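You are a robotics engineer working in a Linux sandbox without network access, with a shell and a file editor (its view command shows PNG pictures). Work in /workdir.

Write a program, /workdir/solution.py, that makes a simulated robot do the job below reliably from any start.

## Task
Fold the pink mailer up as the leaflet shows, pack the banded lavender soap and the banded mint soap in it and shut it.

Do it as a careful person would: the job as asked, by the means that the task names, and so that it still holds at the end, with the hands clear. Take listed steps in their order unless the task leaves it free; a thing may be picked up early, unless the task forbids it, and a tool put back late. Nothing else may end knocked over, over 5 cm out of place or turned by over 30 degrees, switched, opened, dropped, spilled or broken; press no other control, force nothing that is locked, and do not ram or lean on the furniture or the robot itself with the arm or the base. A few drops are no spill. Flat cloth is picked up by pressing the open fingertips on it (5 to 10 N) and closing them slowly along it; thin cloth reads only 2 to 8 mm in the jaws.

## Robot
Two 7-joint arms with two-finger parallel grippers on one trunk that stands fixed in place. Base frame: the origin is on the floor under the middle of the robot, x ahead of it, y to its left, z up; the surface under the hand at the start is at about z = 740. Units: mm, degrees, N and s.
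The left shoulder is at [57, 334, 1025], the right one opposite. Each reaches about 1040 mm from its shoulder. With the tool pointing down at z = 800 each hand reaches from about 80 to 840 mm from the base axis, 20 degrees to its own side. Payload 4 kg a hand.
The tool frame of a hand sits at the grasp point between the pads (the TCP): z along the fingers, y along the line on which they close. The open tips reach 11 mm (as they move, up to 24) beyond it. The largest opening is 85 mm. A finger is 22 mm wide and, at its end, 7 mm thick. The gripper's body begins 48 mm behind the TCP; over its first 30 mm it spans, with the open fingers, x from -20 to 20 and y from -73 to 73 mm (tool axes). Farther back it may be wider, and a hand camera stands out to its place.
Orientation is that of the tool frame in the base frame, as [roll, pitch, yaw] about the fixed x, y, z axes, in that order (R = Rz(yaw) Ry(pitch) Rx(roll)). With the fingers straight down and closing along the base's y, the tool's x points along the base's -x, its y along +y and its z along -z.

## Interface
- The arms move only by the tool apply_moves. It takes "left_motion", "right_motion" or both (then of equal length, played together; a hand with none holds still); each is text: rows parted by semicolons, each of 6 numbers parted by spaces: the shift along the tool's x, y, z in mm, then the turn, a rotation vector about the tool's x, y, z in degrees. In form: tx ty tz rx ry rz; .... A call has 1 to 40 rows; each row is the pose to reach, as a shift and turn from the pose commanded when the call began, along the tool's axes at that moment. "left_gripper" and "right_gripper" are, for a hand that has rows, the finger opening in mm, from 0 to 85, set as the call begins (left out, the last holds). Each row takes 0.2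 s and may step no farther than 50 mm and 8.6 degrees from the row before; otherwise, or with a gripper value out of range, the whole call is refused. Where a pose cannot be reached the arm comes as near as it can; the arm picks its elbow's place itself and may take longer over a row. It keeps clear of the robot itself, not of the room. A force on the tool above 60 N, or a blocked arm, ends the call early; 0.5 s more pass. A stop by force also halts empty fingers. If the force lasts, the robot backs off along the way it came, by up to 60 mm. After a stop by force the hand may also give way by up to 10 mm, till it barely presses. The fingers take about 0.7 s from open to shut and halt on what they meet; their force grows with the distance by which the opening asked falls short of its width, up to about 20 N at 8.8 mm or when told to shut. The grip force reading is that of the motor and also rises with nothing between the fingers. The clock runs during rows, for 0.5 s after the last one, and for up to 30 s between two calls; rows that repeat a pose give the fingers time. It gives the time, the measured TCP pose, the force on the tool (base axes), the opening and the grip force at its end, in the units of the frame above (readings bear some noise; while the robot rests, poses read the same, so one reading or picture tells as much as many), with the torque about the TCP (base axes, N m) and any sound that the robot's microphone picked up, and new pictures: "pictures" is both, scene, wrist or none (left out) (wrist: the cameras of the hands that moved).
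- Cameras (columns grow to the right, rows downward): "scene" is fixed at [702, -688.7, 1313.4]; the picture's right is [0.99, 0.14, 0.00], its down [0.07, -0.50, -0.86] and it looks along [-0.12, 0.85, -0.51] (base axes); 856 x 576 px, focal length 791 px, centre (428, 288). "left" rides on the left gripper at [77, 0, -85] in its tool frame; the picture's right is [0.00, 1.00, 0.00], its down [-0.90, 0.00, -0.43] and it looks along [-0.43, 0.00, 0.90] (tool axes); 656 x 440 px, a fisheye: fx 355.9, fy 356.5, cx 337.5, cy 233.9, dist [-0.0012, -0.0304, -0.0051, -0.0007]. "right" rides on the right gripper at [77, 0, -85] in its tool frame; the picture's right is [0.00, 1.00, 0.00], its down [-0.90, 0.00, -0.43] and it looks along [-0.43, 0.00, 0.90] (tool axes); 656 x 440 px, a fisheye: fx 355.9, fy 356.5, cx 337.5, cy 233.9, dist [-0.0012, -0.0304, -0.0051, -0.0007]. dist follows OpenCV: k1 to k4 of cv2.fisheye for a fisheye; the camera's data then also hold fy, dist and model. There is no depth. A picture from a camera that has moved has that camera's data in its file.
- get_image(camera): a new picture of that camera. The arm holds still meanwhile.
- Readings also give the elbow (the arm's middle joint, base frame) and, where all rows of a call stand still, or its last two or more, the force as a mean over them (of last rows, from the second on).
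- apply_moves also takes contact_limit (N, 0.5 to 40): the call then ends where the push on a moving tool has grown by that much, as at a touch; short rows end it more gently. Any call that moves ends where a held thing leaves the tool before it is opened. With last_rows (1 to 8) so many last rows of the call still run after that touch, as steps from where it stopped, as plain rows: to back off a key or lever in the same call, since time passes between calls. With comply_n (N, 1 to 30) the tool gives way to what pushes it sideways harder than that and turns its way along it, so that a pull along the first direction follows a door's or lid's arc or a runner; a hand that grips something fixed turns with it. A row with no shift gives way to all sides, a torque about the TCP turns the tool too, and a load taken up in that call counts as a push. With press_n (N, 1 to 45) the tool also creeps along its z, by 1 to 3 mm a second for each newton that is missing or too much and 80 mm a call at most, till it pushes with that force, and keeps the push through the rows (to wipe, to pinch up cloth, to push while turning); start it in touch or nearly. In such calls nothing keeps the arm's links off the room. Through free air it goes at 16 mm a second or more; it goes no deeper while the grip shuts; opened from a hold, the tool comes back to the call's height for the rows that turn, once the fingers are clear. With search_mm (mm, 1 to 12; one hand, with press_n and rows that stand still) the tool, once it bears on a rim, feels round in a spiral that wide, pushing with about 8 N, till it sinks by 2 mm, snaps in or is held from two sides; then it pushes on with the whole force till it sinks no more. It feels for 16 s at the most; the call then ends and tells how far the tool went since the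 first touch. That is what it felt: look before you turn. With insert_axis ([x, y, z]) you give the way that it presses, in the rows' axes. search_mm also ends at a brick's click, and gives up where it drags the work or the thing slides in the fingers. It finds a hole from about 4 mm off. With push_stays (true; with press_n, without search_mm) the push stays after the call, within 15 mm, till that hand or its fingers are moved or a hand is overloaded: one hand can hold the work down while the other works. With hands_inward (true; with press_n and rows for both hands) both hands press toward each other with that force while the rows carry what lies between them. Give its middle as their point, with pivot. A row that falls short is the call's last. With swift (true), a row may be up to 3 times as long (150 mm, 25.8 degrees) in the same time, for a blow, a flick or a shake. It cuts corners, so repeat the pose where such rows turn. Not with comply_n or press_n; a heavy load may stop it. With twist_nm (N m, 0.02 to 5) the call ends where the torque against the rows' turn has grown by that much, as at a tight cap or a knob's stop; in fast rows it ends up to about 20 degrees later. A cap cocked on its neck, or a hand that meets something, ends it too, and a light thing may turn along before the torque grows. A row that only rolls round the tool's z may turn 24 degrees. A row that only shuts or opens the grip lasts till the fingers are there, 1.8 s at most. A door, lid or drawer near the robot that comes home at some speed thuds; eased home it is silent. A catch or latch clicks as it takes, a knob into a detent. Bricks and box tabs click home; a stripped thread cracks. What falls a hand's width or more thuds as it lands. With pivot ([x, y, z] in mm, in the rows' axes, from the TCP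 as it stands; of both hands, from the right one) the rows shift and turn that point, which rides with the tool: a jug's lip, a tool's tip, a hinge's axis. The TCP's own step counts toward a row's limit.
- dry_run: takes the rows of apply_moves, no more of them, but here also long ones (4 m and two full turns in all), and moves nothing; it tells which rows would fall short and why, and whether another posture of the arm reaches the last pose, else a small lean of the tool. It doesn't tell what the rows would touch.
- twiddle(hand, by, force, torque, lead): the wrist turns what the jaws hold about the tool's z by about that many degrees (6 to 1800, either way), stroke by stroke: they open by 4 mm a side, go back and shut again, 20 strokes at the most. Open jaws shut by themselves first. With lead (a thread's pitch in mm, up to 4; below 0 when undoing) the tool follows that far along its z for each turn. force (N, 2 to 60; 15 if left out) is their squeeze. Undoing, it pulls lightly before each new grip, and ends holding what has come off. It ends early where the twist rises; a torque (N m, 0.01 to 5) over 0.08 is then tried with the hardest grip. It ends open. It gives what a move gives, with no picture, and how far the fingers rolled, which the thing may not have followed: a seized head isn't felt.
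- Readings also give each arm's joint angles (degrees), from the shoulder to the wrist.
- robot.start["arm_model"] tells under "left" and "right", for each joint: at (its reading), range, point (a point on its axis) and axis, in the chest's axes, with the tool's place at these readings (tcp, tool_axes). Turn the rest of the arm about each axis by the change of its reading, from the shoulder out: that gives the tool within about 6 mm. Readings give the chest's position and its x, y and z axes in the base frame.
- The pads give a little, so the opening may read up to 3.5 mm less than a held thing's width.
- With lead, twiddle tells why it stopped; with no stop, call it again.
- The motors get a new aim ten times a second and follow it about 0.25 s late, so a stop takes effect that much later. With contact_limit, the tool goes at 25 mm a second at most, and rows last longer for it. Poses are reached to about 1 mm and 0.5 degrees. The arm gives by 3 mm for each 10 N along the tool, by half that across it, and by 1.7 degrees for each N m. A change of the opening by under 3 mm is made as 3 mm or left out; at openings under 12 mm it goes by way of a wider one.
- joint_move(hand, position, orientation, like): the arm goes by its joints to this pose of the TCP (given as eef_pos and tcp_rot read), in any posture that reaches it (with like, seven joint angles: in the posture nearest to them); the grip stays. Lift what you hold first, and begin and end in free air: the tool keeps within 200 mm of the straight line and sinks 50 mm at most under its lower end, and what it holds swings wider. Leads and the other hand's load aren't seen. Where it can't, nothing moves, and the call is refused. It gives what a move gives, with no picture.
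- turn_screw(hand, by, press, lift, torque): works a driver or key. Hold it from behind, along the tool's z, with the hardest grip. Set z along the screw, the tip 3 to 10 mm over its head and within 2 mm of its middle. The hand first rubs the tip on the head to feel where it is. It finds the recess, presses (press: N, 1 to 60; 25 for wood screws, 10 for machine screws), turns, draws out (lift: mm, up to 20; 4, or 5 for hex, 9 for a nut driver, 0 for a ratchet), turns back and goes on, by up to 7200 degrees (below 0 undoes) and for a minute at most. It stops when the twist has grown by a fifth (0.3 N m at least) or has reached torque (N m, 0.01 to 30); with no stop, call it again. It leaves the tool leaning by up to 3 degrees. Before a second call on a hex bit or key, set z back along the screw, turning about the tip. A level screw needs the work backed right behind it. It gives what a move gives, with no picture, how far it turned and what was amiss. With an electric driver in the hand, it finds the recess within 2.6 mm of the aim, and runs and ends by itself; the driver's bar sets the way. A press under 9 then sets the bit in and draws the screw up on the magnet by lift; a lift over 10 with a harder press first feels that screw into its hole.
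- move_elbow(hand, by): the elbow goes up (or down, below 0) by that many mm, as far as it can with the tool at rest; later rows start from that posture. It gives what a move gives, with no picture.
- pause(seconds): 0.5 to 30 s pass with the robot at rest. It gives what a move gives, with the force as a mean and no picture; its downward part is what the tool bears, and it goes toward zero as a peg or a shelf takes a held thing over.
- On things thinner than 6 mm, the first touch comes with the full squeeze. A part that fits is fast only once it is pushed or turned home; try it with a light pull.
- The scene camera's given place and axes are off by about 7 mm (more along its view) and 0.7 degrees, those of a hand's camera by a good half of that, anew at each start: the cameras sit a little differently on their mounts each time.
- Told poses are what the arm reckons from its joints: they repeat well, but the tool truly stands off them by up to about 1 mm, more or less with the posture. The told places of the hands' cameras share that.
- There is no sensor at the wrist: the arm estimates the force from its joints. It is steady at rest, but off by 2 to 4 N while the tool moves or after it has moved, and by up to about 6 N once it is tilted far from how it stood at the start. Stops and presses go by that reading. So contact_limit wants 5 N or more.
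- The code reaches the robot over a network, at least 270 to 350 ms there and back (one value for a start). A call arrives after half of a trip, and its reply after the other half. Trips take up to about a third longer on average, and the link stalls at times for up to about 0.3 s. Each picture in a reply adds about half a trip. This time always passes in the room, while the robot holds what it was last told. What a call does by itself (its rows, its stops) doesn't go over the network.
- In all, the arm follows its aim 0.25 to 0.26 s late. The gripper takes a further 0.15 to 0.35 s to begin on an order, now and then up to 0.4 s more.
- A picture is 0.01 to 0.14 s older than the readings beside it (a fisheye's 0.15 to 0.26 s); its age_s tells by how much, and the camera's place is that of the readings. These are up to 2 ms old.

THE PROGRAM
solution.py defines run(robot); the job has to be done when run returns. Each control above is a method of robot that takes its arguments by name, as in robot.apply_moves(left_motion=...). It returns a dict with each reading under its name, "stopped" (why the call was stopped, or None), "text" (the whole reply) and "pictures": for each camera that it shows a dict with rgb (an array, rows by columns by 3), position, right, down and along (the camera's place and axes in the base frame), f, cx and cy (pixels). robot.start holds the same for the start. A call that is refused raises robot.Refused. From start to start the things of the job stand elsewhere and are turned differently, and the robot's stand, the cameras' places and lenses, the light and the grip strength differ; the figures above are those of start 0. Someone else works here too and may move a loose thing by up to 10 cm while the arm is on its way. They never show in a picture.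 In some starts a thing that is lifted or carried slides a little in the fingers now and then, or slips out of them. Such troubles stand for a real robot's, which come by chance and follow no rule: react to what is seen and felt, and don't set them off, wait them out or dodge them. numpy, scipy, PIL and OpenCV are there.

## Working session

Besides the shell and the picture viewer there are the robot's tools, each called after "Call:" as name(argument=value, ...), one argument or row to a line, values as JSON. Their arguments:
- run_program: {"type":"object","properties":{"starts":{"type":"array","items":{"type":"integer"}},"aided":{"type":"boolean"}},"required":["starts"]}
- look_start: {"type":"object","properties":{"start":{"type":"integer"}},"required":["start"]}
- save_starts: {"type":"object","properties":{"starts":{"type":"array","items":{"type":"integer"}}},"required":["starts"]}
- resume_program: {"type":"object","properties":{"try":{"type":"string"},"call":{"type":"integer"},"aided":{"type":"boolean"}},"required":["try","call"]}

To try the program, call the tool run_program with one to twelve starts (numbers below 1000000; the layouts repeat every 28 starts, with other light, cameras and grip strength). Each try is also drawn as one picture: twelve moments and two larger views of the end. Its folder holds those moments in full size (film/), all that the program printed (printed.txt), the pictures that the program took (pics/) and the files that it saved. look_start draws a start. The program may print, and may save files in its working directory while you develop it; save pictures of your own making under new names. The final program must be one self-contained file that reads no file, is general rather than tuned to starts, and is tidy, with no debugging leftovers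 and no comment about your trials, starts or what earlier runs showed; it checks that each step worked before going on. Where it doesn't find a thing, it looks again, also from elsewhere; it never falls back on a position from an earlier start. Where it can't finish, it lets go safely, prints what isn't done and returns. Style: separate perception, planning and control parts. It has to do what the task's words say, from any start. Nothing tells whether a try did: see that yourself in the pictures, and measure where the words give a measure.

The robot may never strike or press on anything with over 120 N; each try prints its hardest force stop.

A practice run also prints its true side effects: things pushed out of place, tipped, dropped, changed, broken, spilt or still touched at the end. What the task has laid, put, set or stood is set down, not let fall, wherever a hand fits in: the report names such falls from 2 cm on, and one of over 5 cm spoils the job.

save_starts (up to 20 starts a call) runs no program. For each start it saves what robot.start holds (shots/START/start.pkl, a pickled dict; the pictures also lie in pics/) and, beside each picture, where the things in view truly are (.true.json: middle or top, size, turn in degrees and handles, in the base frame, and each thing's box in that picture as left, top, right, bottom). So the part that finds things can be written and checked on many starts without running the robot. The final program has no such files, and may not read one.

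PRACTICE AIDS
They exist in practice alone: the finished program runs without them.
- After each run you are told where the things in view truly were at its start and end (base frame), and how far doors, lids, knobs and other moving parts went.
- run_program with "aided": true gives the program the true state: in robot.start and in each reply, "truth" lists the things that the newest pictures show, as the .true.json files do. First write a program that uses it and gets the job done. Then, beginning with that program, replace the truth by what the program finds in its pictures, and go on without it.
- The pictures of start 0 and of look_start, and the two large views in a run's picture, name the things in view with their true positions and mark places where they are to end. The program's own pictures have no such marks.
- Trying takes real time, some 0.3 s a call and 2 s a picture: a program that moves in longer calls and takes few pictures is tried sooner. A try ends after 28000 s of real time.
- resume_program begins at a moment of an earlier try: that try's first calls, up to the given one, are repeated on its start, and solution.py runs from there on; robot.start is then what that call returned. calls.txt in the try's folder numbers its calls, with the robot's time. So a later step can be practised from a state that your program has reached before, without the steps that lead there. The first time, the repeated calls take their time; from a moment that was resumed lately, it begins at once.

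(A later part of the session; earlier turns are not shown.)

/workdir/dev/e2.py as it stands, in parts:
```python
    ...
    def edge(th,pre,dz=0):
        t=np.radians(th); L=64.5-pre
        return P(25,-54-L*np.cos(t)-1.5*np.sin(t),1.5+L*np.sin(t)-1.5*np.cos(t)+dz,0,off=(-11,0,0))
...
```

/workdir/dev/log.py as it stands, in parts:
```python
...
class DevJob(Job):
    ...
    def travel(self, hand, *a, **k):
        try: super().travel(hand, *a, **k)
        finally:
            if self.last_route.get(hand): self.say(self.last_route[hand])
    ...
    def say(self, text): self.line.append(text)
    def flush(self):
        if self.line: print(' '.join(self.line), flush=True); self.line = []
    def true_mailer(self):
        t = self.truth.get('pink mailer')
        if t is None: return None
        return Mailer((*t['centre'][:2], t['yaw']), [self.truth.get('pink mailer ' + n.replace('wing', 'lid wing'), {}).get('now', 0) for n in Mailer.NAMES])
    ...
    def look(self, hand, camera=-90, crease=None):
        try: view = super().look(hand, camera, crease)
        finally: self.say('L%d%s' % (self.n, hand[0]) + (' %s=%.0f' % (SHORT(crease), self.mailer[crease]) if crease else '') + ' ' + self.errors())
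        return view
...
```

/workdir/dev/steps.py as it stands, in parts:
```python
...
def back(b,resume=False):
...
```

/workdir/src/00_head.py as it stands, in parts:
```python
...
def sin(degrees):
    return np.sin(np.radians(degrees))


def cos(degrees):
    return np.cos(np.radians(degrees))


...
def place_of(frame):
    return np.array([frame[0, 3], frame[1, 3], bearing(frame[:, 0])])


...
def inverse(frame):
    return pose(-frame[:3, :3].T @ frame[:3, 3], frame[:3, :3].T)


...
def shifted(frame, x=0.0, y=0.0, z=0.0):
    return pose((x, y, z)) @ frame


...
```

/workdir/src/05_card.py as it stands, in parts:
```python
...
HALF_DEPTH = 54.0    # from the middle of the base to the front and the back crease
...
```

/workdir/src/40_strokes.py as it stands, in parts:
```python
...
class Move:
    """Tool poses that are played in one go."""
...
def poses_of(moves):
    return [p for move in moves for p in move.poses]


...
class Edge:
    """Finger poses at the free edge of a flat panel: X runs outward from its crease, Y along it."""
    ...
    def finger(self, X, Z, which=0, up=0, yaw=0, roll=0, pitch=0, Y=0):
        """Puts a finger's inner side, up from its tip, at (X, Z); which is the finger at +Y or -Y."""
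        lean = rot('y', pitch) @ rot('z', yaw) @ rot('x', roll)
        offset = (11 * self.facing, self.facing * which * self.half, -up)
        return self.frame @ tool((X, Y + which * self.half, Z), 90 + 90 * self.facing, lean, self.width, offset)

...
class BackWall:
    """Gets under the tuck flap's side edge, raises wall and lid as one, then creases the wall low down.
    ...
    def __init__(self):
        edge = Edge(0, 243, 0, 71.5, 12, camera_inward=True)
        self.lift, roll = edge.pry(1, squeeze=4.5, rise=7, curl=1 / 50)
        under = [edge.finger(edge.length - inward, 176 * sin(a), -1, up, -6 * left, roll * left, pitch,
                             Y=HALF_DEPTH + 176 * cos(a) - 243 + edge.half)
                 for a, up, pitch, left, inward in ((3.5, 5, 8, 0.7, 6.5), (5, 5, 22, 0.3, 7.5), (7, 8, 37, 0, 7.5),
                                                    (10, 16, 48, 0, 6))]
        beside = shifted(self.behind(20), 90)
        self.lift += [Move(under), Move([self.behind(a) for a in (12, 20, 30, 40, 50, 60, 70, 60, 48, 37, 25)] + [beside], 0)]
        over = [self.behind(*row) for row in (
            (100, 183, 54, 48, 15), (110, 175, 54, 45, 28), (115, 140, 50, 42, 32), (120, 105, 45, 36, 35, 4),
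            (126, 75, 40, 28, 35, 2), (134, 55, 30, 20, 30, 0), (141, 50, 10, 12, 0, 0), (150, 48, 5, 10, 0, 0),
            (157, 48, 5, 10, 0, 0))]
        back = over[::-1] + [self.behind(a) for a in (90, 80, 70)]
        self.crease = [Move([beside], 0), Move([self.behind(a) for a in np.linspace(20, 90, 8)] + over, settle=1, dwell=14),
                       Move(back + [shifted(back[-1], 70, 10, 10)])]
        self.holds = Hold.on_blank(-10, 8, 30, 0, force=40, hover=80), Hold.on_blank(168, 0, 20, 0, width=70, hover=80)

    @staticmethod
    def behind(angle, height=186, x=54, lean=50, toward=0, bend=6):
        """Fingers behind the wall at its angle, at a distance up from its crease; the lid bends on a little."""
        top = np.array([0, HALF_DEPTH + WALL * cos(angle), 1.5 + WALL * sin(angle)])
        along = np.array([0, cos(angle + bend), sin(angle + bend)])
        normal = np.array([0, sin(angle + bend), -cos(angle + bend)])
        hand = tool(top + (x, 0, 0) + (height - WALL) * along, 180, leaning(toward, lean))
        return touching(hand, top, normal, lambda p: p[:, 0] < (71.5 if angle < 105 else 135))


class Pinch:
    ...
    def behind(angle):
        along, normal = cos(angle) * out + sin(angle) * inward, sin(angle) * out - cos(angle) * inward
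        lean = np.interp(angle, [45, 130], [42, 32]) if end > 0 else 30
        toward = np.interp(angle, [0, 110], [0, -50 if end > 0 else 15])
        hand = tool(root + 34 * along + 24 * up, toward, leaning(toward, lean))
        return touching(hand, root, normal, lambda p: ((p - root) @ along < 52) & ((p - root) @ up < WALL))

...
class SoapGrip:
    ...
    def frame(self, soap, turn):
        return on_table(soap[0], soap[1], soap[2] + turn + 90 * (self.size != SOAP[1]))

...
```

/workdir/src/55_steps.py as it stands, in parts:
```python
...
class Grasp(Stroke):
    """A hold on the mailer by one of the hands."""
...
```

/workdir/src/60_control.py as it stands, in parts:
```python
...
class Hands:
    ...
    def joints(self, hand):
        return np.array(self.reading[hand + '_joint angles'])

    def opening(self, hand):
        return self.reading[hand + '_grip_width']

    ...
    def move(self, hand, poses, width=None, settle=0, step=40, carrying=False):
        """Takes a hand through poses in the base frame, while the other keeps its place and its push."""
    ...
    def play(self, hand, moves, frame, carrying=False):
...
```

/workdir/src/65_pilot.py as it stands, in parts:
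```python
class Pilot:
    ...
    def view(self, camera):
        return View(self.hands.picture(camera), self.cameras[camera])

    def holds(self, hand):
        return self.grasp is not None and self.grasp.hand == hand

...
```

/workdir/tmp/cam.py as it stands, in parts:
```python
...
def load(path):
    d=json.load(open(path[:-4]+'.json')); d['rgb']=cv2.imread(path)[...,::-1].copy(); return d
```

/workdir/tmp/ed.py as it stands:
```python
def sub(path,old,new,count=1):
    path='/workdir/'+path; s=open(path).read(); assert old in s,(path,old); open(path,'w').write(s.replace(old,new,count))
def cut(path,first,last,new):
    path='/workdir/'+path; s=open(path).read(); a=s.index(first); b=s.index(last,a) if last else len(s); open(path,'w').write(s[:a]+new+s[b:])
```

Call:
run_program(
  starts=[22,0],
  aided=true,
)

```text
start 22: the program ran to its end; ended at 1147 s after 380 calls; force stops 0; side effects: none; picture: runs/042_start22/film.png
truly, at the start (base frame, mm): pink mailer middle [391.0, 85.0, 741.0], turned -86.0 degrees; banded lavender soap middle [627.0, 276.0, 749.0], turned -74.0 degrees; pink mailer inside top [395.0, 85.0, 743.0], turned -86.0 degrees; banded mint soap middle [683.0, -276.0, 749.0], turned 19.0 degrees; clamp bar middle [357.0, -620.0, 747.0], turned -89.0 degrees; clamp bar middle [292.0, -620.0, 747.0], turned -91.0 degrees; pink mailer left back ear middle [468.0, 200.0, 741.0], turned to 0.0 degrees (shut 90.0, open 0.0); pink mailer left inner wall middle [376.0, 276.0, 741.0], turned to 0.0 degrees (shut 90.0, open 0.0); pink mailer left wall top middle [379.0, 241.0, 741.0], turned to 0.0 degrees (shut 90.0, open 0.0); pink mailer left outer wall middle [382.0, 205.0, 741.0], turned to -0.0 degrees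 (shut 90.0, open 0.0); pink mailer left lid wing middle [554.0, 199.0, 741.0], turned to 0.0 degrees (shut 90.0, open 0.0); long mould wall middle [485.0, -445.0, 761.0], turned 180.0 degrees; mould base middle [500.0, -620.0, 783.0], turned -90.0 degrees; short mould wall middle [365.0, -337.0, 761.0], turned 180.0 degrees; pink mailer back wall middle [478.0, 92.0, 741.0], turned to -0.0 degrees (shut 90.0, open 0.0); long mould wall middle [485.0, -393.0, 761.0], turned 180.0 degrees
truly, at the end (base frame, mm): long mould wall middle [485.0, -445.0, 761.0], turned 180.0 degrees; long mould wall middle [485.0, -393.0, 761.0], turned 180.0 degrees; short mould wall middle [365.0, -337.0, 761.0], turned 180.0 degrees; clamp bar middle [357.0, -620.0, 747.0], turned -89.0 degrees; short mould wall middle [540.0, -337.0, 761.0], turned 180.0 degrees; mould base middle [500.0, -620.0, 783.0], turned -90.0 degrees; clamp bar middle [292.0, -620.0, 747.0], turned -91.0 degrees
truly, parts that move: pink mailer left back ear turns from 90 (shut) to 0 (open) degrees: 0 at the start, -24.9 to 147.3 on the way, 89.5 at the end; pink mailer left inner wall turns from 90 (shut) to 0 (open) degrees: 0 at the start, 0 to 109.2 on the way, 88.5 at the end; pink mailer left wall top turns from 90 (shut) to 0 (open) degrees: 0 at the start, 0 to 93 on the way, 90.9 at the end; pink mailer left outer wall turns from 90 (shut) to 0 (open) degrees: -0 at the start, -0 to 90.4 on the way, 89.6 at the end; pink mailer left lid wing turns from 90 (shut) to 0 (open) degrees: 0 at the start, -7.3 to 172 on the way, 101.7 at the end; pink mailer back wall turns from 90 (shut) to 0 (open) degrees: -0 at the start, -0 to 146.8 on the way, 91.1 at the end; pink mailer left front ear turns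 from 90 (shut) to 0 (open) degrees: -0 at the start, -23.9 to 139.9 on the way, 89.5 at the end; pink mailer lid turns from 90 (shut) to 0 (open) degrees: -0 at the start, -6.7 to 90.8 on the way, 90.8 at the end
2]
[18 65s] front wall: G18l L24r e(0.8 -1.2 0.8) S24r L33r FW=38 e(-0.1 -0.2 0.4)
[33 108s] front wall: G34l L41r e(0.8 -1.1 0.4) S41r L50r FW=81 e(0.8 -1.0 0.5) LFE-0/-9 RFE-0/-9
[50 143s] back wall: G51r L61l e(-1.0 0.0 0.5) LFE-0/-9 RFE-0/-9 S61l L72l BW=23 e(-0.8 -0.4 -0.0) LFE-0/-9 RFE-0/-9
[72 203s] back wall: G73r L80l e(-1.0 -0.5 -0.0) LFE-0/-9 RFE-0/-9 S80l L91l BW=87 e(-1.3 -0.3 0.1) LFE-0/-9 LBE-0/-11 RFE-0/-9 RBE-0/-11
[91 257s] right back ear: STOP[92] stopped in row 3 (right hand): the held thing left the tool; the comma G93r L102l e(-1.6 -0.3 0.0) FW81/90 LFE-0/-9 LBE-0/-11 RFE-0/-9 RBE-0/-11 slider [401.  87. -91.]>[520.  30. -90.] L113l e(-1.3 -1.0 -0.1) FW81/90 BW87/76 LFE-0/-9 LBE-0/-11 RFE-0/-9 RBE-0/-11 G115l L126r e(-0.6 -1.0 -0.1) FW81/90 BW87/76 LFE-0/-9 LBE-0/-11 RFE-0/-9 RBE-0/-11 S126r L137r RBE=83 e(-0.8 0.2 -0.2) FW81/90 BW87/71 LFE-0/-9 LBE-0/-11 RFE-0/-9
[137 395s] right front ear: S137r L147r RFE=82 e(-1.2 0.2 -0.0) FW81/90 BW87/71 LFE-0/-9 LBE-0/-11
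[147 430s] left back ear: G149r L160l e(-1.4 -0.6 0.9) FW81/90 BW87/72 LFE-0/-8 LBE-0/-11 S160l L171l LBE=82 e(-1.2 -0.2 0.8) FW81/90 BW87/73 LFE-0/-8
[171 515s] left front ear: S171l L182l LFE=82 e(-1.7 -0.9 0.8) FW81/90 BW87/73
[182 553s] back wall: S182l L192l BW=87 e(-1.1 0.1 0.8) FW81/90
[192 581s] left outer wall: S192l heard:click, click L214l LOW=88 e(-1.5 0.4 -0.3)
[214 638s] right outer wall: G216l L226r e(-0.1 -0.8 -0.1) S226r STOP[233] stopped in row 10 (right hand): the held thing left the tool; the comm heard:click, click L249r ROW=86 e(-2.7 -0.6 0.3)
[249 736s] packing the lavender soap: pick l l t8 s50 sc14 w50 L270l e(-1.0 0.0 0.5)
[270 787s] packing the mint soap: pick m r t8 s50 sc14 w50 L289r e(-2.2 -0.6 0.8)
[289 843s] tuck flap: G289r L297l e(-0.8 1.3 0.6) S297l L313l TF=121 e(-1.4 0.7 -0.1) TF121/57
[313 919s] right wing: G315l L324r e(-1.7 -1.3 -0.1) TF121/57 S324r L335r RW=103 e(-1.5 -0.7 0.6) TF121/57
[335 1002s] left wing: STOP[336] stopped in row 2 (left hand): the held thing left the tool; the comman G338r L348l e(-1.6 0.1 -0.5) TF121/57 S348l L359l LW=98 e(-0.4 0.2 -0.4) TF121/57
[359 1086s] lid: STOP[360] stopped in row 2 (right hand): the held thing left the tool; the comma L365l e(0.6 -0.2 -0.3) TF121/57 S365l L378l L=92 e(-2.9 0.2 0.3) LW90/102 RW90/101
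[378 1133s] taking the hands away:
The mailer is folded, packed and shut.
FW89 BW91 L91 TF89 LOW90 LWT91 LIW88 LFE90 LBE90 LW102 ROW90 RWT93 RIW86 RFE90 RBE90 RW101
calls 380 sim 1147 real 2445

start 0: the program ran to its end; ended at 513 s after 182 calls; force stops 0; side effects: none; picture: runs/042_start0/film.png
truly, at the start (base frame, mm): pink mailer middle [562.0, -2.0, 741.0], turned -56.0 degrees; banded lavender soap middle [449.0, 228.0, 749.0], turned 43.0 degrees; pink mailer inside top [565.0, 0.0, 743.0], turned -56.0 degrees; banded mint soap middle [881.0, -4.0, 749.0], turned -21.0 degrees; pink mailer left inner wall middle [455.0, 158.0, 741.0], turned to 0.0 degrees (shut 90.0, open 0.0); pink mailer right front ear middle [551.0, -140.0, 741.0], turned to -0.0 degrees (shut 90.0, open 0.0); pink mailer left wall top middle [475.0, 128.0, 741.0], turned to 0.0 degrees (shut 90.0, open 0.0); pink mailer left back ear middle [572.0, 136.0, 741.0], turned to 0.0 degrees (shut 90.0, open 0.0); pink mailer left outer wall middle [495.0, 99.0, 741.0], turned to -0.0 degrees (shut 90.0, open 0.0); pink mailer front wall middle [490.0, -50.0, 741.0], turned to 0.0 degrees (shut 90.0, open 0.0); pink mailer right outer wall middle [629.0, -103.0, 741.0], turned to -0.0 degrees (shut 90.0, open 0.0); pink mailer right wall top middle [649.0, -133.0, 741.0], turned to 0.0 degrees (shut 90.0, open 0.0); pink mailer right inner wall middle [668.0, -162.0, 741.0], turned to 0.0 degrees (shut 90.0, open 0.0); pink mailer left lid wing middle [648.0, 177.0, 741.0], turned to 0.0 degrees (shut 90.0, open 0.0); pink mailer left front ear middle [431.0, 41.0, 741.0], turned to -0.0 degrees (shut 90.0, open 0.0); leaflet middle [788.0, 326.0, 873.0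], turned -44.0 degrees
truly, at the end (base frame, mm): pink mailer middle [525.0, -31.0, 742.0], turned -94.0 degrees; banded lavender soap middle [448.0, 229.0, 749.0], turned 43.0 degrees; pink mailer inside top [529.0, -31.0, 743.0], turned -94.0 degrees; banded mint soap middle [881.0, -4.0, 749.0], turned -21.0 degrees
truly, parts that move: pink mailer left inner wall turns from 90 (shut) to 0 (open) degrees: 0 at the start, 0 to 0 on the way, -0 at the end; pink mailer right front ear turns from 90 (shut) to 0 (open) degrees: -0 at the start, -16.5 to -0 on the way, -3.6 at the end; pink mailer left wall top turns from 90 (shut) to 0 (open) degrees: 0 at the start, 0 to 0 on the way, -0 at the end; pink mailer left back ear turns from 90 (shut) to 0 (open) degrees: 0 at the start, 0 to 0.2 on the way, 0.2 at the end; pink mailer left outer wall turns from 90 (shut) to 0 (open) degrees: -0 at the start, -0 to 0.4 on the way, 0.3 at the end; pink mailer front wall turns from 90 (shut) to 0 (open) degrees: 0 at the start, 0 to 142.6 on the way, 80.1 at the end; pink mailer right outer wall turns from 90 (shut) to 0 (open) degrees: -0 at the start, -0 to 0.3 on the way, 0 at the end; pink mailer right wall top turns from 90 (shut) to 0 (open) degrees: 0 at the start, 0 to 0 on the way, -0 at the end
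[0 0s] finding the things: [561.6  -1.9 -56. ] e(-0.3 -0.3 -0.0) l [447. 227. -47.] e[-2.1 -0.5  0.4] m [878.  -1.  69.] e[-3.5  2.7  0.4]
[18 62s] front wall: G18r L24l e(-1.0 0.4 0.0) S24l L33l FW=37 e(-0.6 0.2 0.4)
[33 98s] front wall: G34r L41l e(-0.6 0.7 0.5) S41l L50l FW=80 e(-1.1 -0.0 -0.0)
[50 129s] back wall: G51l L62r e(0.6 -0.0 0.2) FW80/90 slidel [567.   1. -57.]>[ 520.  -30. -100.] L67r e(0.2 -0.0 0.6) FW80/90 G69l L76r e(0.4 0.2 0.5) S76r L87r BW=0 e(0.5 0.2 0.7)
Trouble in folding the back wall: it stands at 0 degrees
[88 231s] back wall: L94l BW=-0 e(-0.8 -0.0 0.8) G94l L101r e(0.5 -0.2 0.6) S101r rtr1(j3 a4) L112r BW=1 e(0.8 0.6 -0.0)
Trouble in folding the back wall: it stands at 1 degrees
[113 311s] back wall: L119l BW=-0 e(-0.5 0.0 0.1) G119l L128r e(0.3 0.1 0.1) FW80/90 slidel [525. -30. -93.]>[ 520.  -30. -100.] L133r e(0.4 0.6 0.6) FW80/90 G135l L142r e(-0.1 -0.0 0.4) S142r L153r BW=0 e(0.2 -0.1 -0.1)
Trouble in folding the back wall: it stands at 0 degrees
[154 419s] back wall: L160l BW=-0 e(0.0 -0.4 -0.1) G160l L167r e(0.3 -0.5 -0.2) S167r rtr4(j6 r12) L178r BW=1 e(0.3 0.4 0.3)
Trouble in folding the back wall: it stands at 1 degrees
[178 494s] taking the hands away:
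Not done: folding the back wall, folding the right back ear, folding the right front ear, folding the left back ear, folding the left front ear, folding the left outer wall, folding the right outer wall, packing the lavender soap, packing the mint soap, folding the tuck flap, folding the right wing, folding the left wing, folding the lid
FW80 BW0 L-0 TF-0 LOW0 LWT-0 LIW-0 LFE-4 LBE0 LW0 ROW0 RWT-0 RIW-0 RFE-4 RBE0 RW0
calls 182 sim 512 real 994
```

View /workdir/runs/042_start22/film.png

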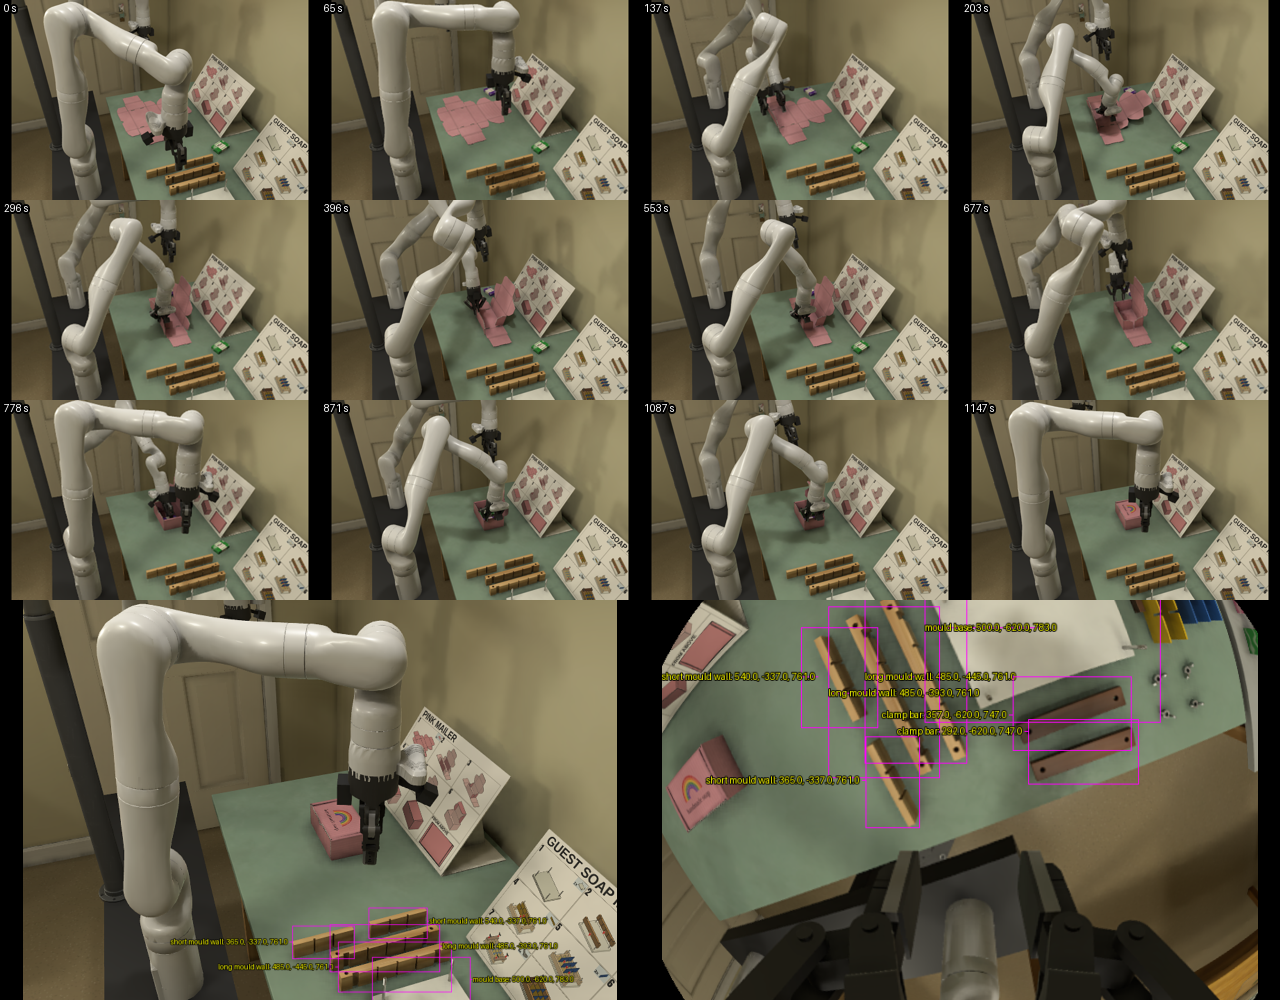

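```bash
cd /workdir && python - <<'E'
import numpy as np
L=[l.split() for l in open('runs/042_start22/calls.txt') if l[0].isdigit()]
t=np.array([0]+[float(l[1]) for l in L]); d=np.diff(t); k=np.array([l[3] for l in L])
for n in set(k): print(n,(k==n).sum(),'%.0f'%d[k==n].sum(),np.sort(d[k==n])[::-1][:25].round(1))
E
ls -la --time-style=full-iso runs/042_start22/ | cut -c30- | head -40
```

```text
apply_moves 214 457 [5.7 5.4 5.2 4.8 4.7 4.6 4.6 4.6 4.5 4.5 4.5 4.4 4.4 4.2 4.  3.5 3.4 3.3
 3.2 3.2 3.2 3.2 3.2 3.2 3.2]
get_image 73 32 [0.6 0.6 0.6 0.6 0.6 0.6 0.6 0.6 0.6 0.5 0.5 0.5 0.5 0.5 0.5 0.5 0.5 0.5
 0.5 0.5 0.5 0.5 0.5 0.5 0.5]
joint_move 83 592 [14.5 14.4 13.6 13.  13.  12.9 12.8 12.8 12.6 12.2 12.1 12.  12.  12.
 12.  11.8 11.5 11.4 11.4 11.1 10.7 10.2  9.9  9.3  9.1]
pause 10 67 [14.8 10.9  6.9  5.9  5.8  4.9  4.9  4.8  4.8  2.8]

4096 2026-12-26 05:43:32.431893196 +0000 .
4096 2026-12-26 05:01:47.319787534 +0000 ..
8742 1970-01-01 00:00:00.000000000 +0000 calls.txt
4096 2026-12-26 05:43:32.399893194 +0000 film
7565 1970-01-01 00:00:00.000000000 +0000 film.png
6697 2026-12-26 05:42:33.539890712 +0000 log.pkl
4096 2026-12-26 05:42:17.193272388 +0000 pics
2637 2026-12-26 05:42:33.537727828 +0000 printed.txt
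5652 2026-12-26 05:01:47.325804452 +0000 solution.py
2922 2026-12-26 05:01:48.469689011 +0000 state_000.pkl
3195 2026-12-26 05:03:09.998632545 +0000 state_018.pkl
3249 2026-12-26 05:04:41.332029501 +0000 state_033.pkl
3249 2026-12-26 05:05:47.243258995 +0000 state_050.pkl
3249 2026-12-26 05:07:52.348502607 +0000 state_072.pkl
3249 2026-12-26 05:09:55.699031294 +0000 state_091.pkl
3249 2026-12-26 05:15:23.015667299 +0000 state_137.pkl
3249 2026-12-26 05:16:53.560478991 +0000 state_147.pkl
3249 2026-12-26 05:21:03.209182464 +0000 state_171.pkl
3249 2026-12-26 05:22:55.676291637 +0000 state_182.pkl
3249 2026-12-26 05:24:05.550650955 +0000 state_192.pkl
3249 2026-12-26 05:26:16.584006757 +0000 state_214.pkl
3249 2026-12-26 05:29:05.470823734 +0000 state_249.pkl
3241 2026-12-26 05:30:25.610026104 +0000 state_270.pkl
3233 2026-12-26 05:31:50.968128117 +0000 state_289.pkl
3234 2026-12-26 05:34:21.816289272 +0000 state_313.pkl
3234 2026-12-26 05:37:33.259943533 +0000 state_335.pkl
3234 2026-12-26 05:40:55.021091424 +0000 state_359.pkl
3233 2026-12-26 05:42:17.413159195 +0000 state_378.pkl
```

```bash
cd /workdir && python - <<'E'
import pickle,glob,numpy as np
np.set_printoptions(precision=0,suppress=True,linewidth=200)
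for f in sorted(glob.glob('runs/03[0-4]*/log.pkl'))[:3]:
    L=pickle.load(open(f,'rb'))
    for (c0,k0,r0),(c,k,r) in zip(L,L[1:]):
        if c=='joint_move':
            h=k['hand']; d=np.array(r[h+'_joint angles'])-r0[h+'_joint angles']; print('%.1f'%(r['time_s']-r0['time_s']),abs(d), '%.0f'%np.linalg.norm(np.array(r[h+'_eef_pos'])-r0[h+'_eef_pos']))
E
```

```text
1.2 [4. 2. 3. 4. 1. 1. 2.] 23
2.2 [11. 29.  3.  9. 18.  9. 14.] 224
8.0 [ 12.  21.  15.   7.  53.   4. 140.] 117
2.4 [12. 29.  3.  9. 18.  9. 14.] 224
8.0 [ 12.  21.  15.   6.  53.   4. 140.] 116
3.6 [ 0. 16. 39.  4. 39. 22. 49.] 38
9.2 [ 51.  19.  74.  10.  53.   2. 162.] 212
9.9 [ 48.  15.  45.   8.   4.  20. 177.] 233
3.7 [50.  8.  2.  5. 12. 15. 53.] 315
5.9 [ 8. 41.  6. 13. 44. 18. 98.] 340
3.7 [34. 10. 15.  5.  1. 32. 52.] 408
3.6 [31. 32. 24.  8. 28. 41. 29.] 350
3.7 [47.  3.  3.  7.  1. 36. 53.] 370
3.4 [ 4. 37. 16.  7. 29. 48. 28.] 377
3.6 [52. 17.  4. 11.  9. 30. 50.] 466
3.1 [10. 14. 38.  6. 36. 37. 39.] 157
6.5 [ 30.  39.  62.  19.  11.  17. 109.] 319
2.6 [28. 10.  8. 21. 32. 26.  4.] 27
3.1 [48. 11. 42. 22. 17.  4.  3.] 150
9.2 [ 15.  43.  60.  55.  58.  34. 163.] 180
```

```bash
cd /workdir && python - <<'E'
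import pickle
s=pickle.load(open('runs/042_start0/state_050.pkl','rb')); s['place'][:]=(520,-30,-100); s['aim']=None; s['n']=76; pickle.dump(s,open('tmp/s0.pkl','wb'))
E
cat > tmp/x1.py <<'E'
def experiment(J):
    H = J.hands; back = BackWall(); J.grasp = Grasp('left', back.holds[0]); hand = 'right'
    def angles():
        J.view('scene'); J.view(hand); t = J.true_mailer(); return '%.1f/%.1f/%.1f y%.0f' % (t['back wall'], t['lid'], t['tuck flap'], t.place[2])
    def give(): return '(%.1f %.1f %.1f)' % tuple((J.mailer.frame[:3, :3].T @ H.give(hand)))
    J.look(hand); F = J.mailer.frame; moves = back.lift
    J.travel(hand, [F @ p for p in poses_of(moves)]); print(H.joints(hand), H.reading['left_force'])
    moves = moves[:3] + [Move([p]) for p in moves[3].poses] + [Move([p], 0) for p in moves[4].poses[:3]]
    for i, m in enumerate(moves):
        H.play(hand, [m], F)
        if i: J.say('%d:' % i + give() + 'w%.0f ' % H.opening(hand) + angles())
    J.flush()
E
./mk tmp/s0.pkl tmp/x1.py && echo built
```

```text
built
```

Call:
resume_program(
  try="042_start0",
  call=76,
  aided=true,
)

```text
start 0: the program ran to its end; ended at 236 s after 32 calls; force stops 0; side effects: mailer is still touched; picture: runs/043_start0/film.png
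truly, at the start (base frame, mm): pink mailer middle [562.0, -2.0, 741.0], turned -56.0 degrees; banded lavender soap middle [449.0, 228.0, 749.0], turned 43.0 degrees; pink mailer inside top [565.0, 0.0, 743.0], turned -56.0 degrees; banded mint soap middle [881.0, -4.0, 749.0], turned -21.0 degrees; pink mailer left inner wall middle [455.0, 158.0, 741.0], turned to 0.0 degrees (shut 90.0, open 0.0); pink mailer right front ear middle [551.0, -140.0, 741.0], turned to -0.0 degrees (shut 90.0, open 0.0); pink mailer left wall top middle [475.0, 128.0, 741.0], turned to 0.0 degrees (shut 90.0, open 0.0); pink mailer left back ear middle [572.0, 136.0, 741.0], turned to 0.0 degrees (shut 90.0, open 0.0); pink mailer left outer wall middle [495.0, 99.0, 741.0], turned to -0.0 degrees (shut 90.0, open 0.0); pink mailer front wall middle [490.0, -50.0, 741.0], turned to 0.0 degrees (shut 90.0, open 0.0); pink mailer right outer wall middle [629.0, -103.0, 741.0], turned to -0.0 degrees (shut 90.0, open 0.0); pink mailer right wall top middle [649.0, -133.0, 741.0], turned to 0.0 degrees (shut 90.0, open 0.0); pink mailer right inner wall middle [668.0, -162.0, 741.0], turned to 0.0 degrees (shut 90.0, open 0.0); pink mailer left lid wing middle [648.0, 177.0, 741.0], turned to 0.0 degrees (shut 90.0, open 0.0); pink mailer left front ear middle [431.0, 41.0, 741.0], turned to -0.0 degrees (shut 90.0, open 0.0); leaflet middle [788.0, 326.0, 873.0], turned -44.0 degrees
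truly, at the end (base frame, mm): pink mailer middle [524.0, -31.0, 741.0], turned -98.0 degrees; banded lavender soap middle [448.0, 229.0, 749.0], turned 43.0 degrees; pink mailer inside top [528.0, -31.0, 743.0], turned -98.0 degrees; banded mint soap middle [881.0, -4.0, 749.0], turned -21.0 degrees; pink mailer front wall middle [465.0, -22.0, 773.0], turned to 80.2 degrees (shut 90.0, open 0.0); pink mailer back wall middle [610.0, -42.0, 741.0], turned to 0.0 degrees (shut 90.0, open 0.0); pink mailer right lid wing middle [680.0, -154.0, 742.0], turned to 0.1 degrees (shut 90.0, open 0.0); pink mailer left outer wall middle [540.0, 89.0, 742.0], turned to 0.2 degrees (shut 90.0, open 0.0); pink mailer right outer wall middle [507.0, -150.0, 742.0], turned to 0.0 degrees (shut 90.0, open 0.0); pink mailer tuck flap middle [774.0, -65.0, 742.0], turned to 0.2 degrees (shut 90.0, open 0.0); pink mailer left front ear middle [478.0, 85.0, 772.0], turned to -3.7 degrees (shut 90.0, open 0.0); pink mailer right front ear middle [449.0, -130.0, 772.0], turned to -3.7 degrees (shut 90.0, open 0.0); pink mailer lid middle [694.0, -54.0, 742.0], turned to -0.0 degrees (shut 90.0, open 0.0); pink mailer left back ear middle [623.0, 66.0, 742.0], turned to 0.2 degrees (shut 90.0, open 0.0); pink mailer right back ear middle [593.0, -150.0, 742.0], turned to 0.2 degrees (shut 90.0, open 0.0); short mould wall middle [779.0, -263.0, 761.0], turned -135.0 degrees
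truly, parts that move: pink mailer left inner wall turns from 90 (shut) to 0 (open) degrees: 0 at the start, 0 to 0 on the way, -0 at the end; pink mailer right front ear turns from 90 (shut) to 0 (open) degrees: -0 at the start, -16.5 to -0 on the way, -3.7 at the end; pink mailer left wall top turns from 90 (shut) to 0 (open) degrees: 0 at the start, 0 to 0 on the way, -0 at the end; pink mailer left back ear turns from 90 (shut) to 0 (open) degrees: 0 at the start, 0 to 0.2 on the way, 0.2 at the end; pink mailer left outer wall turns from 90 (shut) to 0 (open) degrees: -0 at the start, -0 to 0.2 on the way, 0.2 at the end; pink mailer front wall turns from 90 (shut) to 0 (open) degrees: 0 at the start, 0 to 142.6 on the way, 80.2 at the end; pink mailer right outer wall turns from 90 (shut) to 0 (open) degrees: -0 at the start, -0 to 0.2 on the way, 0 at the end; pink mailer right wall top turns from 90 (shut) to 0 (open) degrees: 0 at the start, 0 to 0 on the way, -0 at the end
[ 16.6  69.6  13.8  26.5 -12.8  84.7  70. ] [-4.5, 5.6, 23.9]
L79r e(0.6 0.5 0.5) 1:(3.9 0.7 0.8)w13 0.0/-0.0/0.0 y-99 2:(4.4 1.1 -0.2)w12 0.7/1.0/0.2 y-99 3:(-2.2 -1.0 1.3)w12 0.0/0.1/0.2 y-98 4:(0.2 -0.8 0.4)w12 0.0/0.1/0.2 y-98 5:(-0.4 -0.3 0.3)w12 0.0/0.1/0.2 y-98 6:(-0.1 -0.8 0.8)w12 0.0/-0.0/0.2 y-98 7:(0.2 -0.4 0.6)w0 0.0/-0.0/0.2 y-98 8:(0.6 -0.4 0.3)w0 0.0/-0.0/0.2 y-98 9:(-0.1 0.2 0.5)w0 0.0/-0.0/0.2 y-98
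FW80 BW0 L-0 TF0 LOW0 LWT-0 LIW-0 LFE-4 LBE0 LW0 ROW0 RWT-0 RIW0 RFE-4 RBE0 RW0
calls 108 sim 234 real 94
```

```bash
cd /workdir && ls runs/043_start0/pics | grep png | tr '\n' ' '; python - <<'E'
import cv2,glob,numpy as np
F=sorted(glob.glob('runs/043_start0/pics/*right.png'))[1:5]
cv2.imwrite('tmp/a.png',np.vstack([np.hstack([cv2.resize(cv2.imread(f)[230:400,230:450],None,fx=3,fy=3,interpolation=cv2.INTER_CUBIC) for f in F[i:i+2]]) for i in (0,2)]))
E
```

```text
101_scene.png 103_right.png 104_scene.png 108_scene.png 109_right.png 111_scene.png 112_right.png 114_scene.png 115_right.png 117_scene.png 118_right.png 120_scene.png 121_right.png 123_scene.png 124_right.png 126_scene.png 127_right.png 129_scene.png 130_right.png 132_scene.png 133_right.png 
```

View /workdir/tmp/a.png

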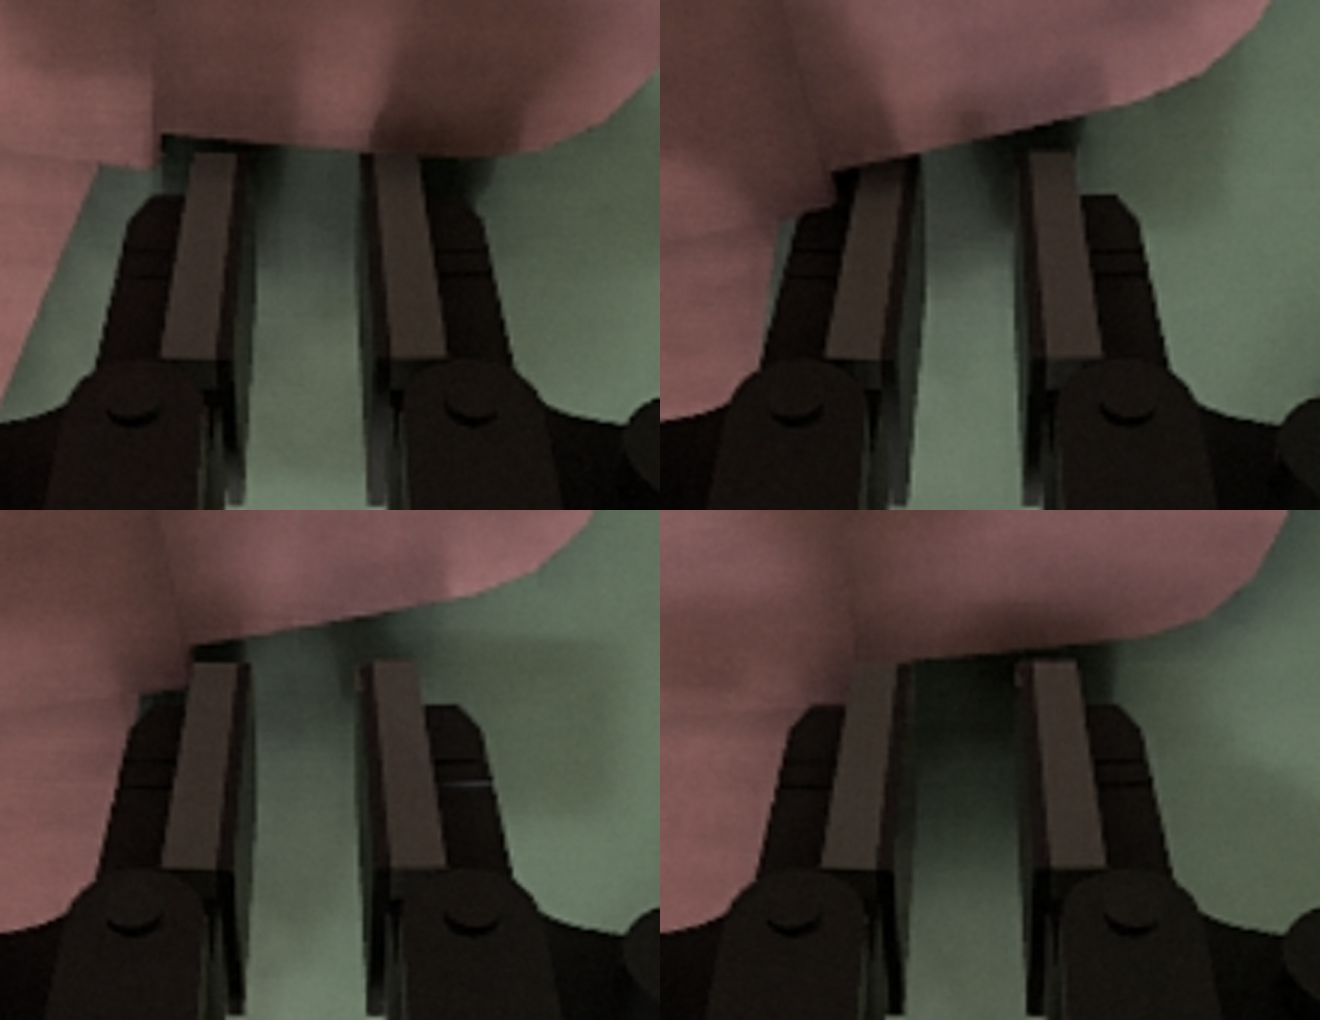

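```bash
cd /workdir && python - <<'E'
exec(open('tmp/ed.py').read())
sub('src/40_strokes.py',"edge = Edge(0, 243, 0, 71.5, 12, camera_inward=True)","edge = Edge(0, 250, 0, 71.5, 12, camera_inward=True)")
sub('src/40_strokes.py',"""        under = [edge.finger(edge.length - inward, 176 * sin(a), -1, up, -6 * left, roll * left, pitch,
                             Y=HALF_DEPTH + 176 * cos(a) - 243 + edge.half)
""","""        under = [edge.finger(edge.length - inward, 183 * sin(a), -1, up, -6 * left, roll * left, pitch, Y=183 * (cos(a) - 1))
""")
sub('src/40_strokes.py',"def behind(angle, height=186,","def behind(angle, height=193,")
sub('src/40_strokes.py',"(100, 183, 54, 48, 15), (110, 175, 54, 45, 28)","(100, 187, 54, 48, 15), (110, 175, 54, 45, 28)")
E
cat > tmp/x1.py <<'E'
def experiment(J):
    H = J.hands; back = BackWall(); J.grasp = Grasp('left', back.holds[0]); hand = 'right'
    def angles():
        J.view('scene'); J.view(hand); t = J.true_mailer(); return '%.1f/%.1f' % (t['back wall'], t['lid'])
    def give(): return '(%.1f %.1f %.1f)' % tuple((J.mailer.frame[:3, :3].T @ H.give(hand)))
    J.look(hand)
    for step in (40, 4, 40, 4):
        F = J.mailer.frame; moves = back.lift; J.line = ['step %d' % step]
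        J.travel(hand, [F @ p for p in poses_of(moves)])
        for i, m in enumerate(moves[:2] + [replace(moves[2], step=step), Move(moves[3].poses[:3], step=step)]):
            H.play(hand, [m], F)
            if i: J.say(give() + (angles() if i > 1 else ''))
        out = F[:3, 0]; H.move(hand, [shifted(H.aim[hand], *(out * 35)), shifted(H.aim[hand], *(out * 35 + (0, 0, 40)))])
        line = J.line[:]; J.look(hand); J.line = line + ['turned %.1f' % place_of(inverse(F) @ J.mailer.frame)[2]]; J.flush()
E
./mk tmp/s0.pkl tmp/x1.py && echo built
```

```text
built
```

Call:
resume_program(
  try="042_start0",
  call=76,
  aided=true,
)

```text
start 0: the program ran to its end; ended at 262 s after 33 calls; force stops 0; side effects: mailer is still touched; picture: runs/044_start0/film.png
truly, at the start (base frame, mm): pink mailer middle [562.0, -2.0, 741.0], turned -56.0 degrees; banded lavender soap middle [449.0, 228.0, 749.0], turned 43.0 degrees; pink mailer inside top [565.0, 0.0, 743.0], turned -56.0 degrees; banded mint soap middle [881.0, -4.0, 749.0], turned -21.0 degrees; pink mailer left inner wall middle [455.0, 158.0, 741.0], turned to 0.0 degrees (shut 90.0, open 0.0); pink mailer right front ear middle [551.0, -140.0, 741.0], turned to -0.0 degrees (shut 90.0, open 0.0); pink mailer left wall top middle [475.0, 128.0, 741.0], turned to 0.0 degrees (shut 90.0, open 0.0); pink mailer left back ear middle [572.0, 136.0, 741.0], turned to 0.0 degrees (shut 90.0, open 0.0); pink mailer left outer wall middle [495.0, 99.0, 741.0], turned to -0.0 degrees (shut 90.0, open 0.0); pink mailer front wall middle [490.0, -50.0, 741.0], turned to 0.0 degrees (shut 90.0, open 0.0); pink mailer right outer wall middle [629.0, -103.0, 741.0], turned to -0.0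 degrees (shut 90.0, open 0.0); pink mailer right wall top middle [649.0, -133.0, 741.0], turned to 0.0 degrees (shut 90.0, open 0.0); pink mailer right inner wall middle [668.0, -162.0, 741.0], turned to 0.0 degrees (shut 90.0, open 0.0); pink mailer left lid wing middle [648.0, 177.0, 741.0], turned to 0.0 degrees (shut 90.0, open 0.0); pink mailer left front ear middle [431.0, 41.0, 741.0], turned to -0.0 degrees (shut 90.0, open 0.0); leaflet middle [788.0, 326.0, 873.0], turned -44.0 degrees
truly, at the end (base frame, mm): pink mailer middle [525.0, -30.0, 741.0], turned -95.0 degrees; banded lavender soap middle [448.0, 229.0, 749.0], turned 43.0 degrees; pink mailer inside top [529.0, -31.0, 743.0], turned -95.0 degrees; banded mint soap middle [881.0, -4.0, 749.0], turned -21.0 degrees; pink mailer front wall middle [465.0, -26.0, 773.0], turned to 80.1 degrees (shut 90.0, open 0.0); pink mailer back wall middle [611.0, -37.0, 742.0], turned to 0.1 degrees (shut 90.0, open 0.0); pink mailer left outer wall middle [534.0, 90.0, 742.0], turned to 0.1 degrees (shut 90.0, open 0.0); pink mailer right outer wall middle [515.0, -151.0, 742.0], turned to 0.1 degrees (shut 90.0, open 0.0); pink mailer left front ear middle [473.0, 83.0, 772.0], turned to -3.6 degrees (shut 90.0, open 0.0); pink mailer right front ear middle [456.0, -134.0, 772.0], turned to -3.6 degrees (shut 90.0, open 0.0); pink mailer left back ear middle [618.0, 71.0, 742.0], turned to 0.2 degrees (shut 90.0, open 0.0); pink mailer right back ear middle [601.0, -146.0, 742.0], turned to 0.1 degrees (shut 90.0, open 0.0); pink mailer left wall top middle [537.0, 126.0, 742.0], turned to -0.0 degrees (shut 90.0, open 0.0); pink mailer right wall top middle [512.0, -187.0, 742.0], turned to -0.0 degrees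 (shut 90.0, open 0.0); pink mailer lid middle [696.0, -44.0, 742.0], turned to -0.1 degrees (shut 90.0, open 0.0); pink mailer left lid wing middle [704.0, 57.0, 742.0], turned to 0.1 degrees (shut 90.0, open 0.0)
truly, parts that move: pink mailer left inner wall turns from 90 (shut) to 0 (open) degrees: 0 at the start, 0 to 0 on the way, -0 at the end; pink mailer right front ear turns from 90 (shut) to 0 (open) degrees: -0 at the start, -3.7 to -0 on the way, -3.6 at the end; pink mailer left wall top turns from 90 (shut) to 0 (open) degrees: 0 at the start, 0 to 0 on the way, -0 at the end; pink mailer left back ear turns from 90 (shut) to 0 (open) degrees: 0 at the start, 0 to 0.2 on the way, 0.2 at the end; pink mailer left outer wall turns from 90 (shut) to 0 (open) degrees: -0 at the start, -0 to 0.3 on the way, 0.1 at the end; pink mailer front wall turns from 90 (shut) to 0 (open) degrees: 0 at the start, 0 to 80.3 on the way, 80.1 at the end; pink mailer right outer wall turns from 90 (shut) to 0 (open) degrees: -0 at the start, -0 to 0.1 on the way, 0.1 at the end; pink mailer right wall top turns from 90 (shut) to 0 (open) degrees: 0 at the start, 0 to 0 on the way, -0 at the end
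step 40 (4.0 0.9 0.7) (2.6 0.5 0.2)0.7/0.8 (-0.4 -0.1 0.9)4.6/3.1 turned 2.7
step 4 rtr-7(j-5 r10) (4.1 0.6 0.6) (3.0 0.7 -0.1)0.7/0.8 (-0.2 -0.1 -0.1)4.5/3.1 turned 2.5
step 40 rtr-30(j-15 r10 sh-3)
Traceback (most recent call last):
  File "solution.py", line 2024, in run
    try: experiment(job) if 'experiment' in globals() else job.run()
         ~~~~~~~~~~^^^^^
  File "solution.py", line 2042, in experiment
    J.travel(hand, [F @ p for p in poses_of(moves)])
    ~~~~~~~~^^^^^^^^^^^^^^^^^^^^^^^^^^^^^^^^^^^^^^^^
  File "solution.py", line 1968, in travel
    try: super().travel(hand, *a, **k)
         ~~~~~~~~~~~~~~^^^^^^^^^^^^^^^
  File "solution.py", line 1610, in travel
    raise Trouble(f'the {hand} arm has no free way')
<run_path>.Trouble: the right arm has no free way

FW80 BW0 L-0 TF0 LOW0 LWT-0 LIW-0 LFE-4 LBE0 LW0 ROW0 RWT-0 RIW0 RFE-4 RBE0 RW0
calls 109 sim 261 real 151
```

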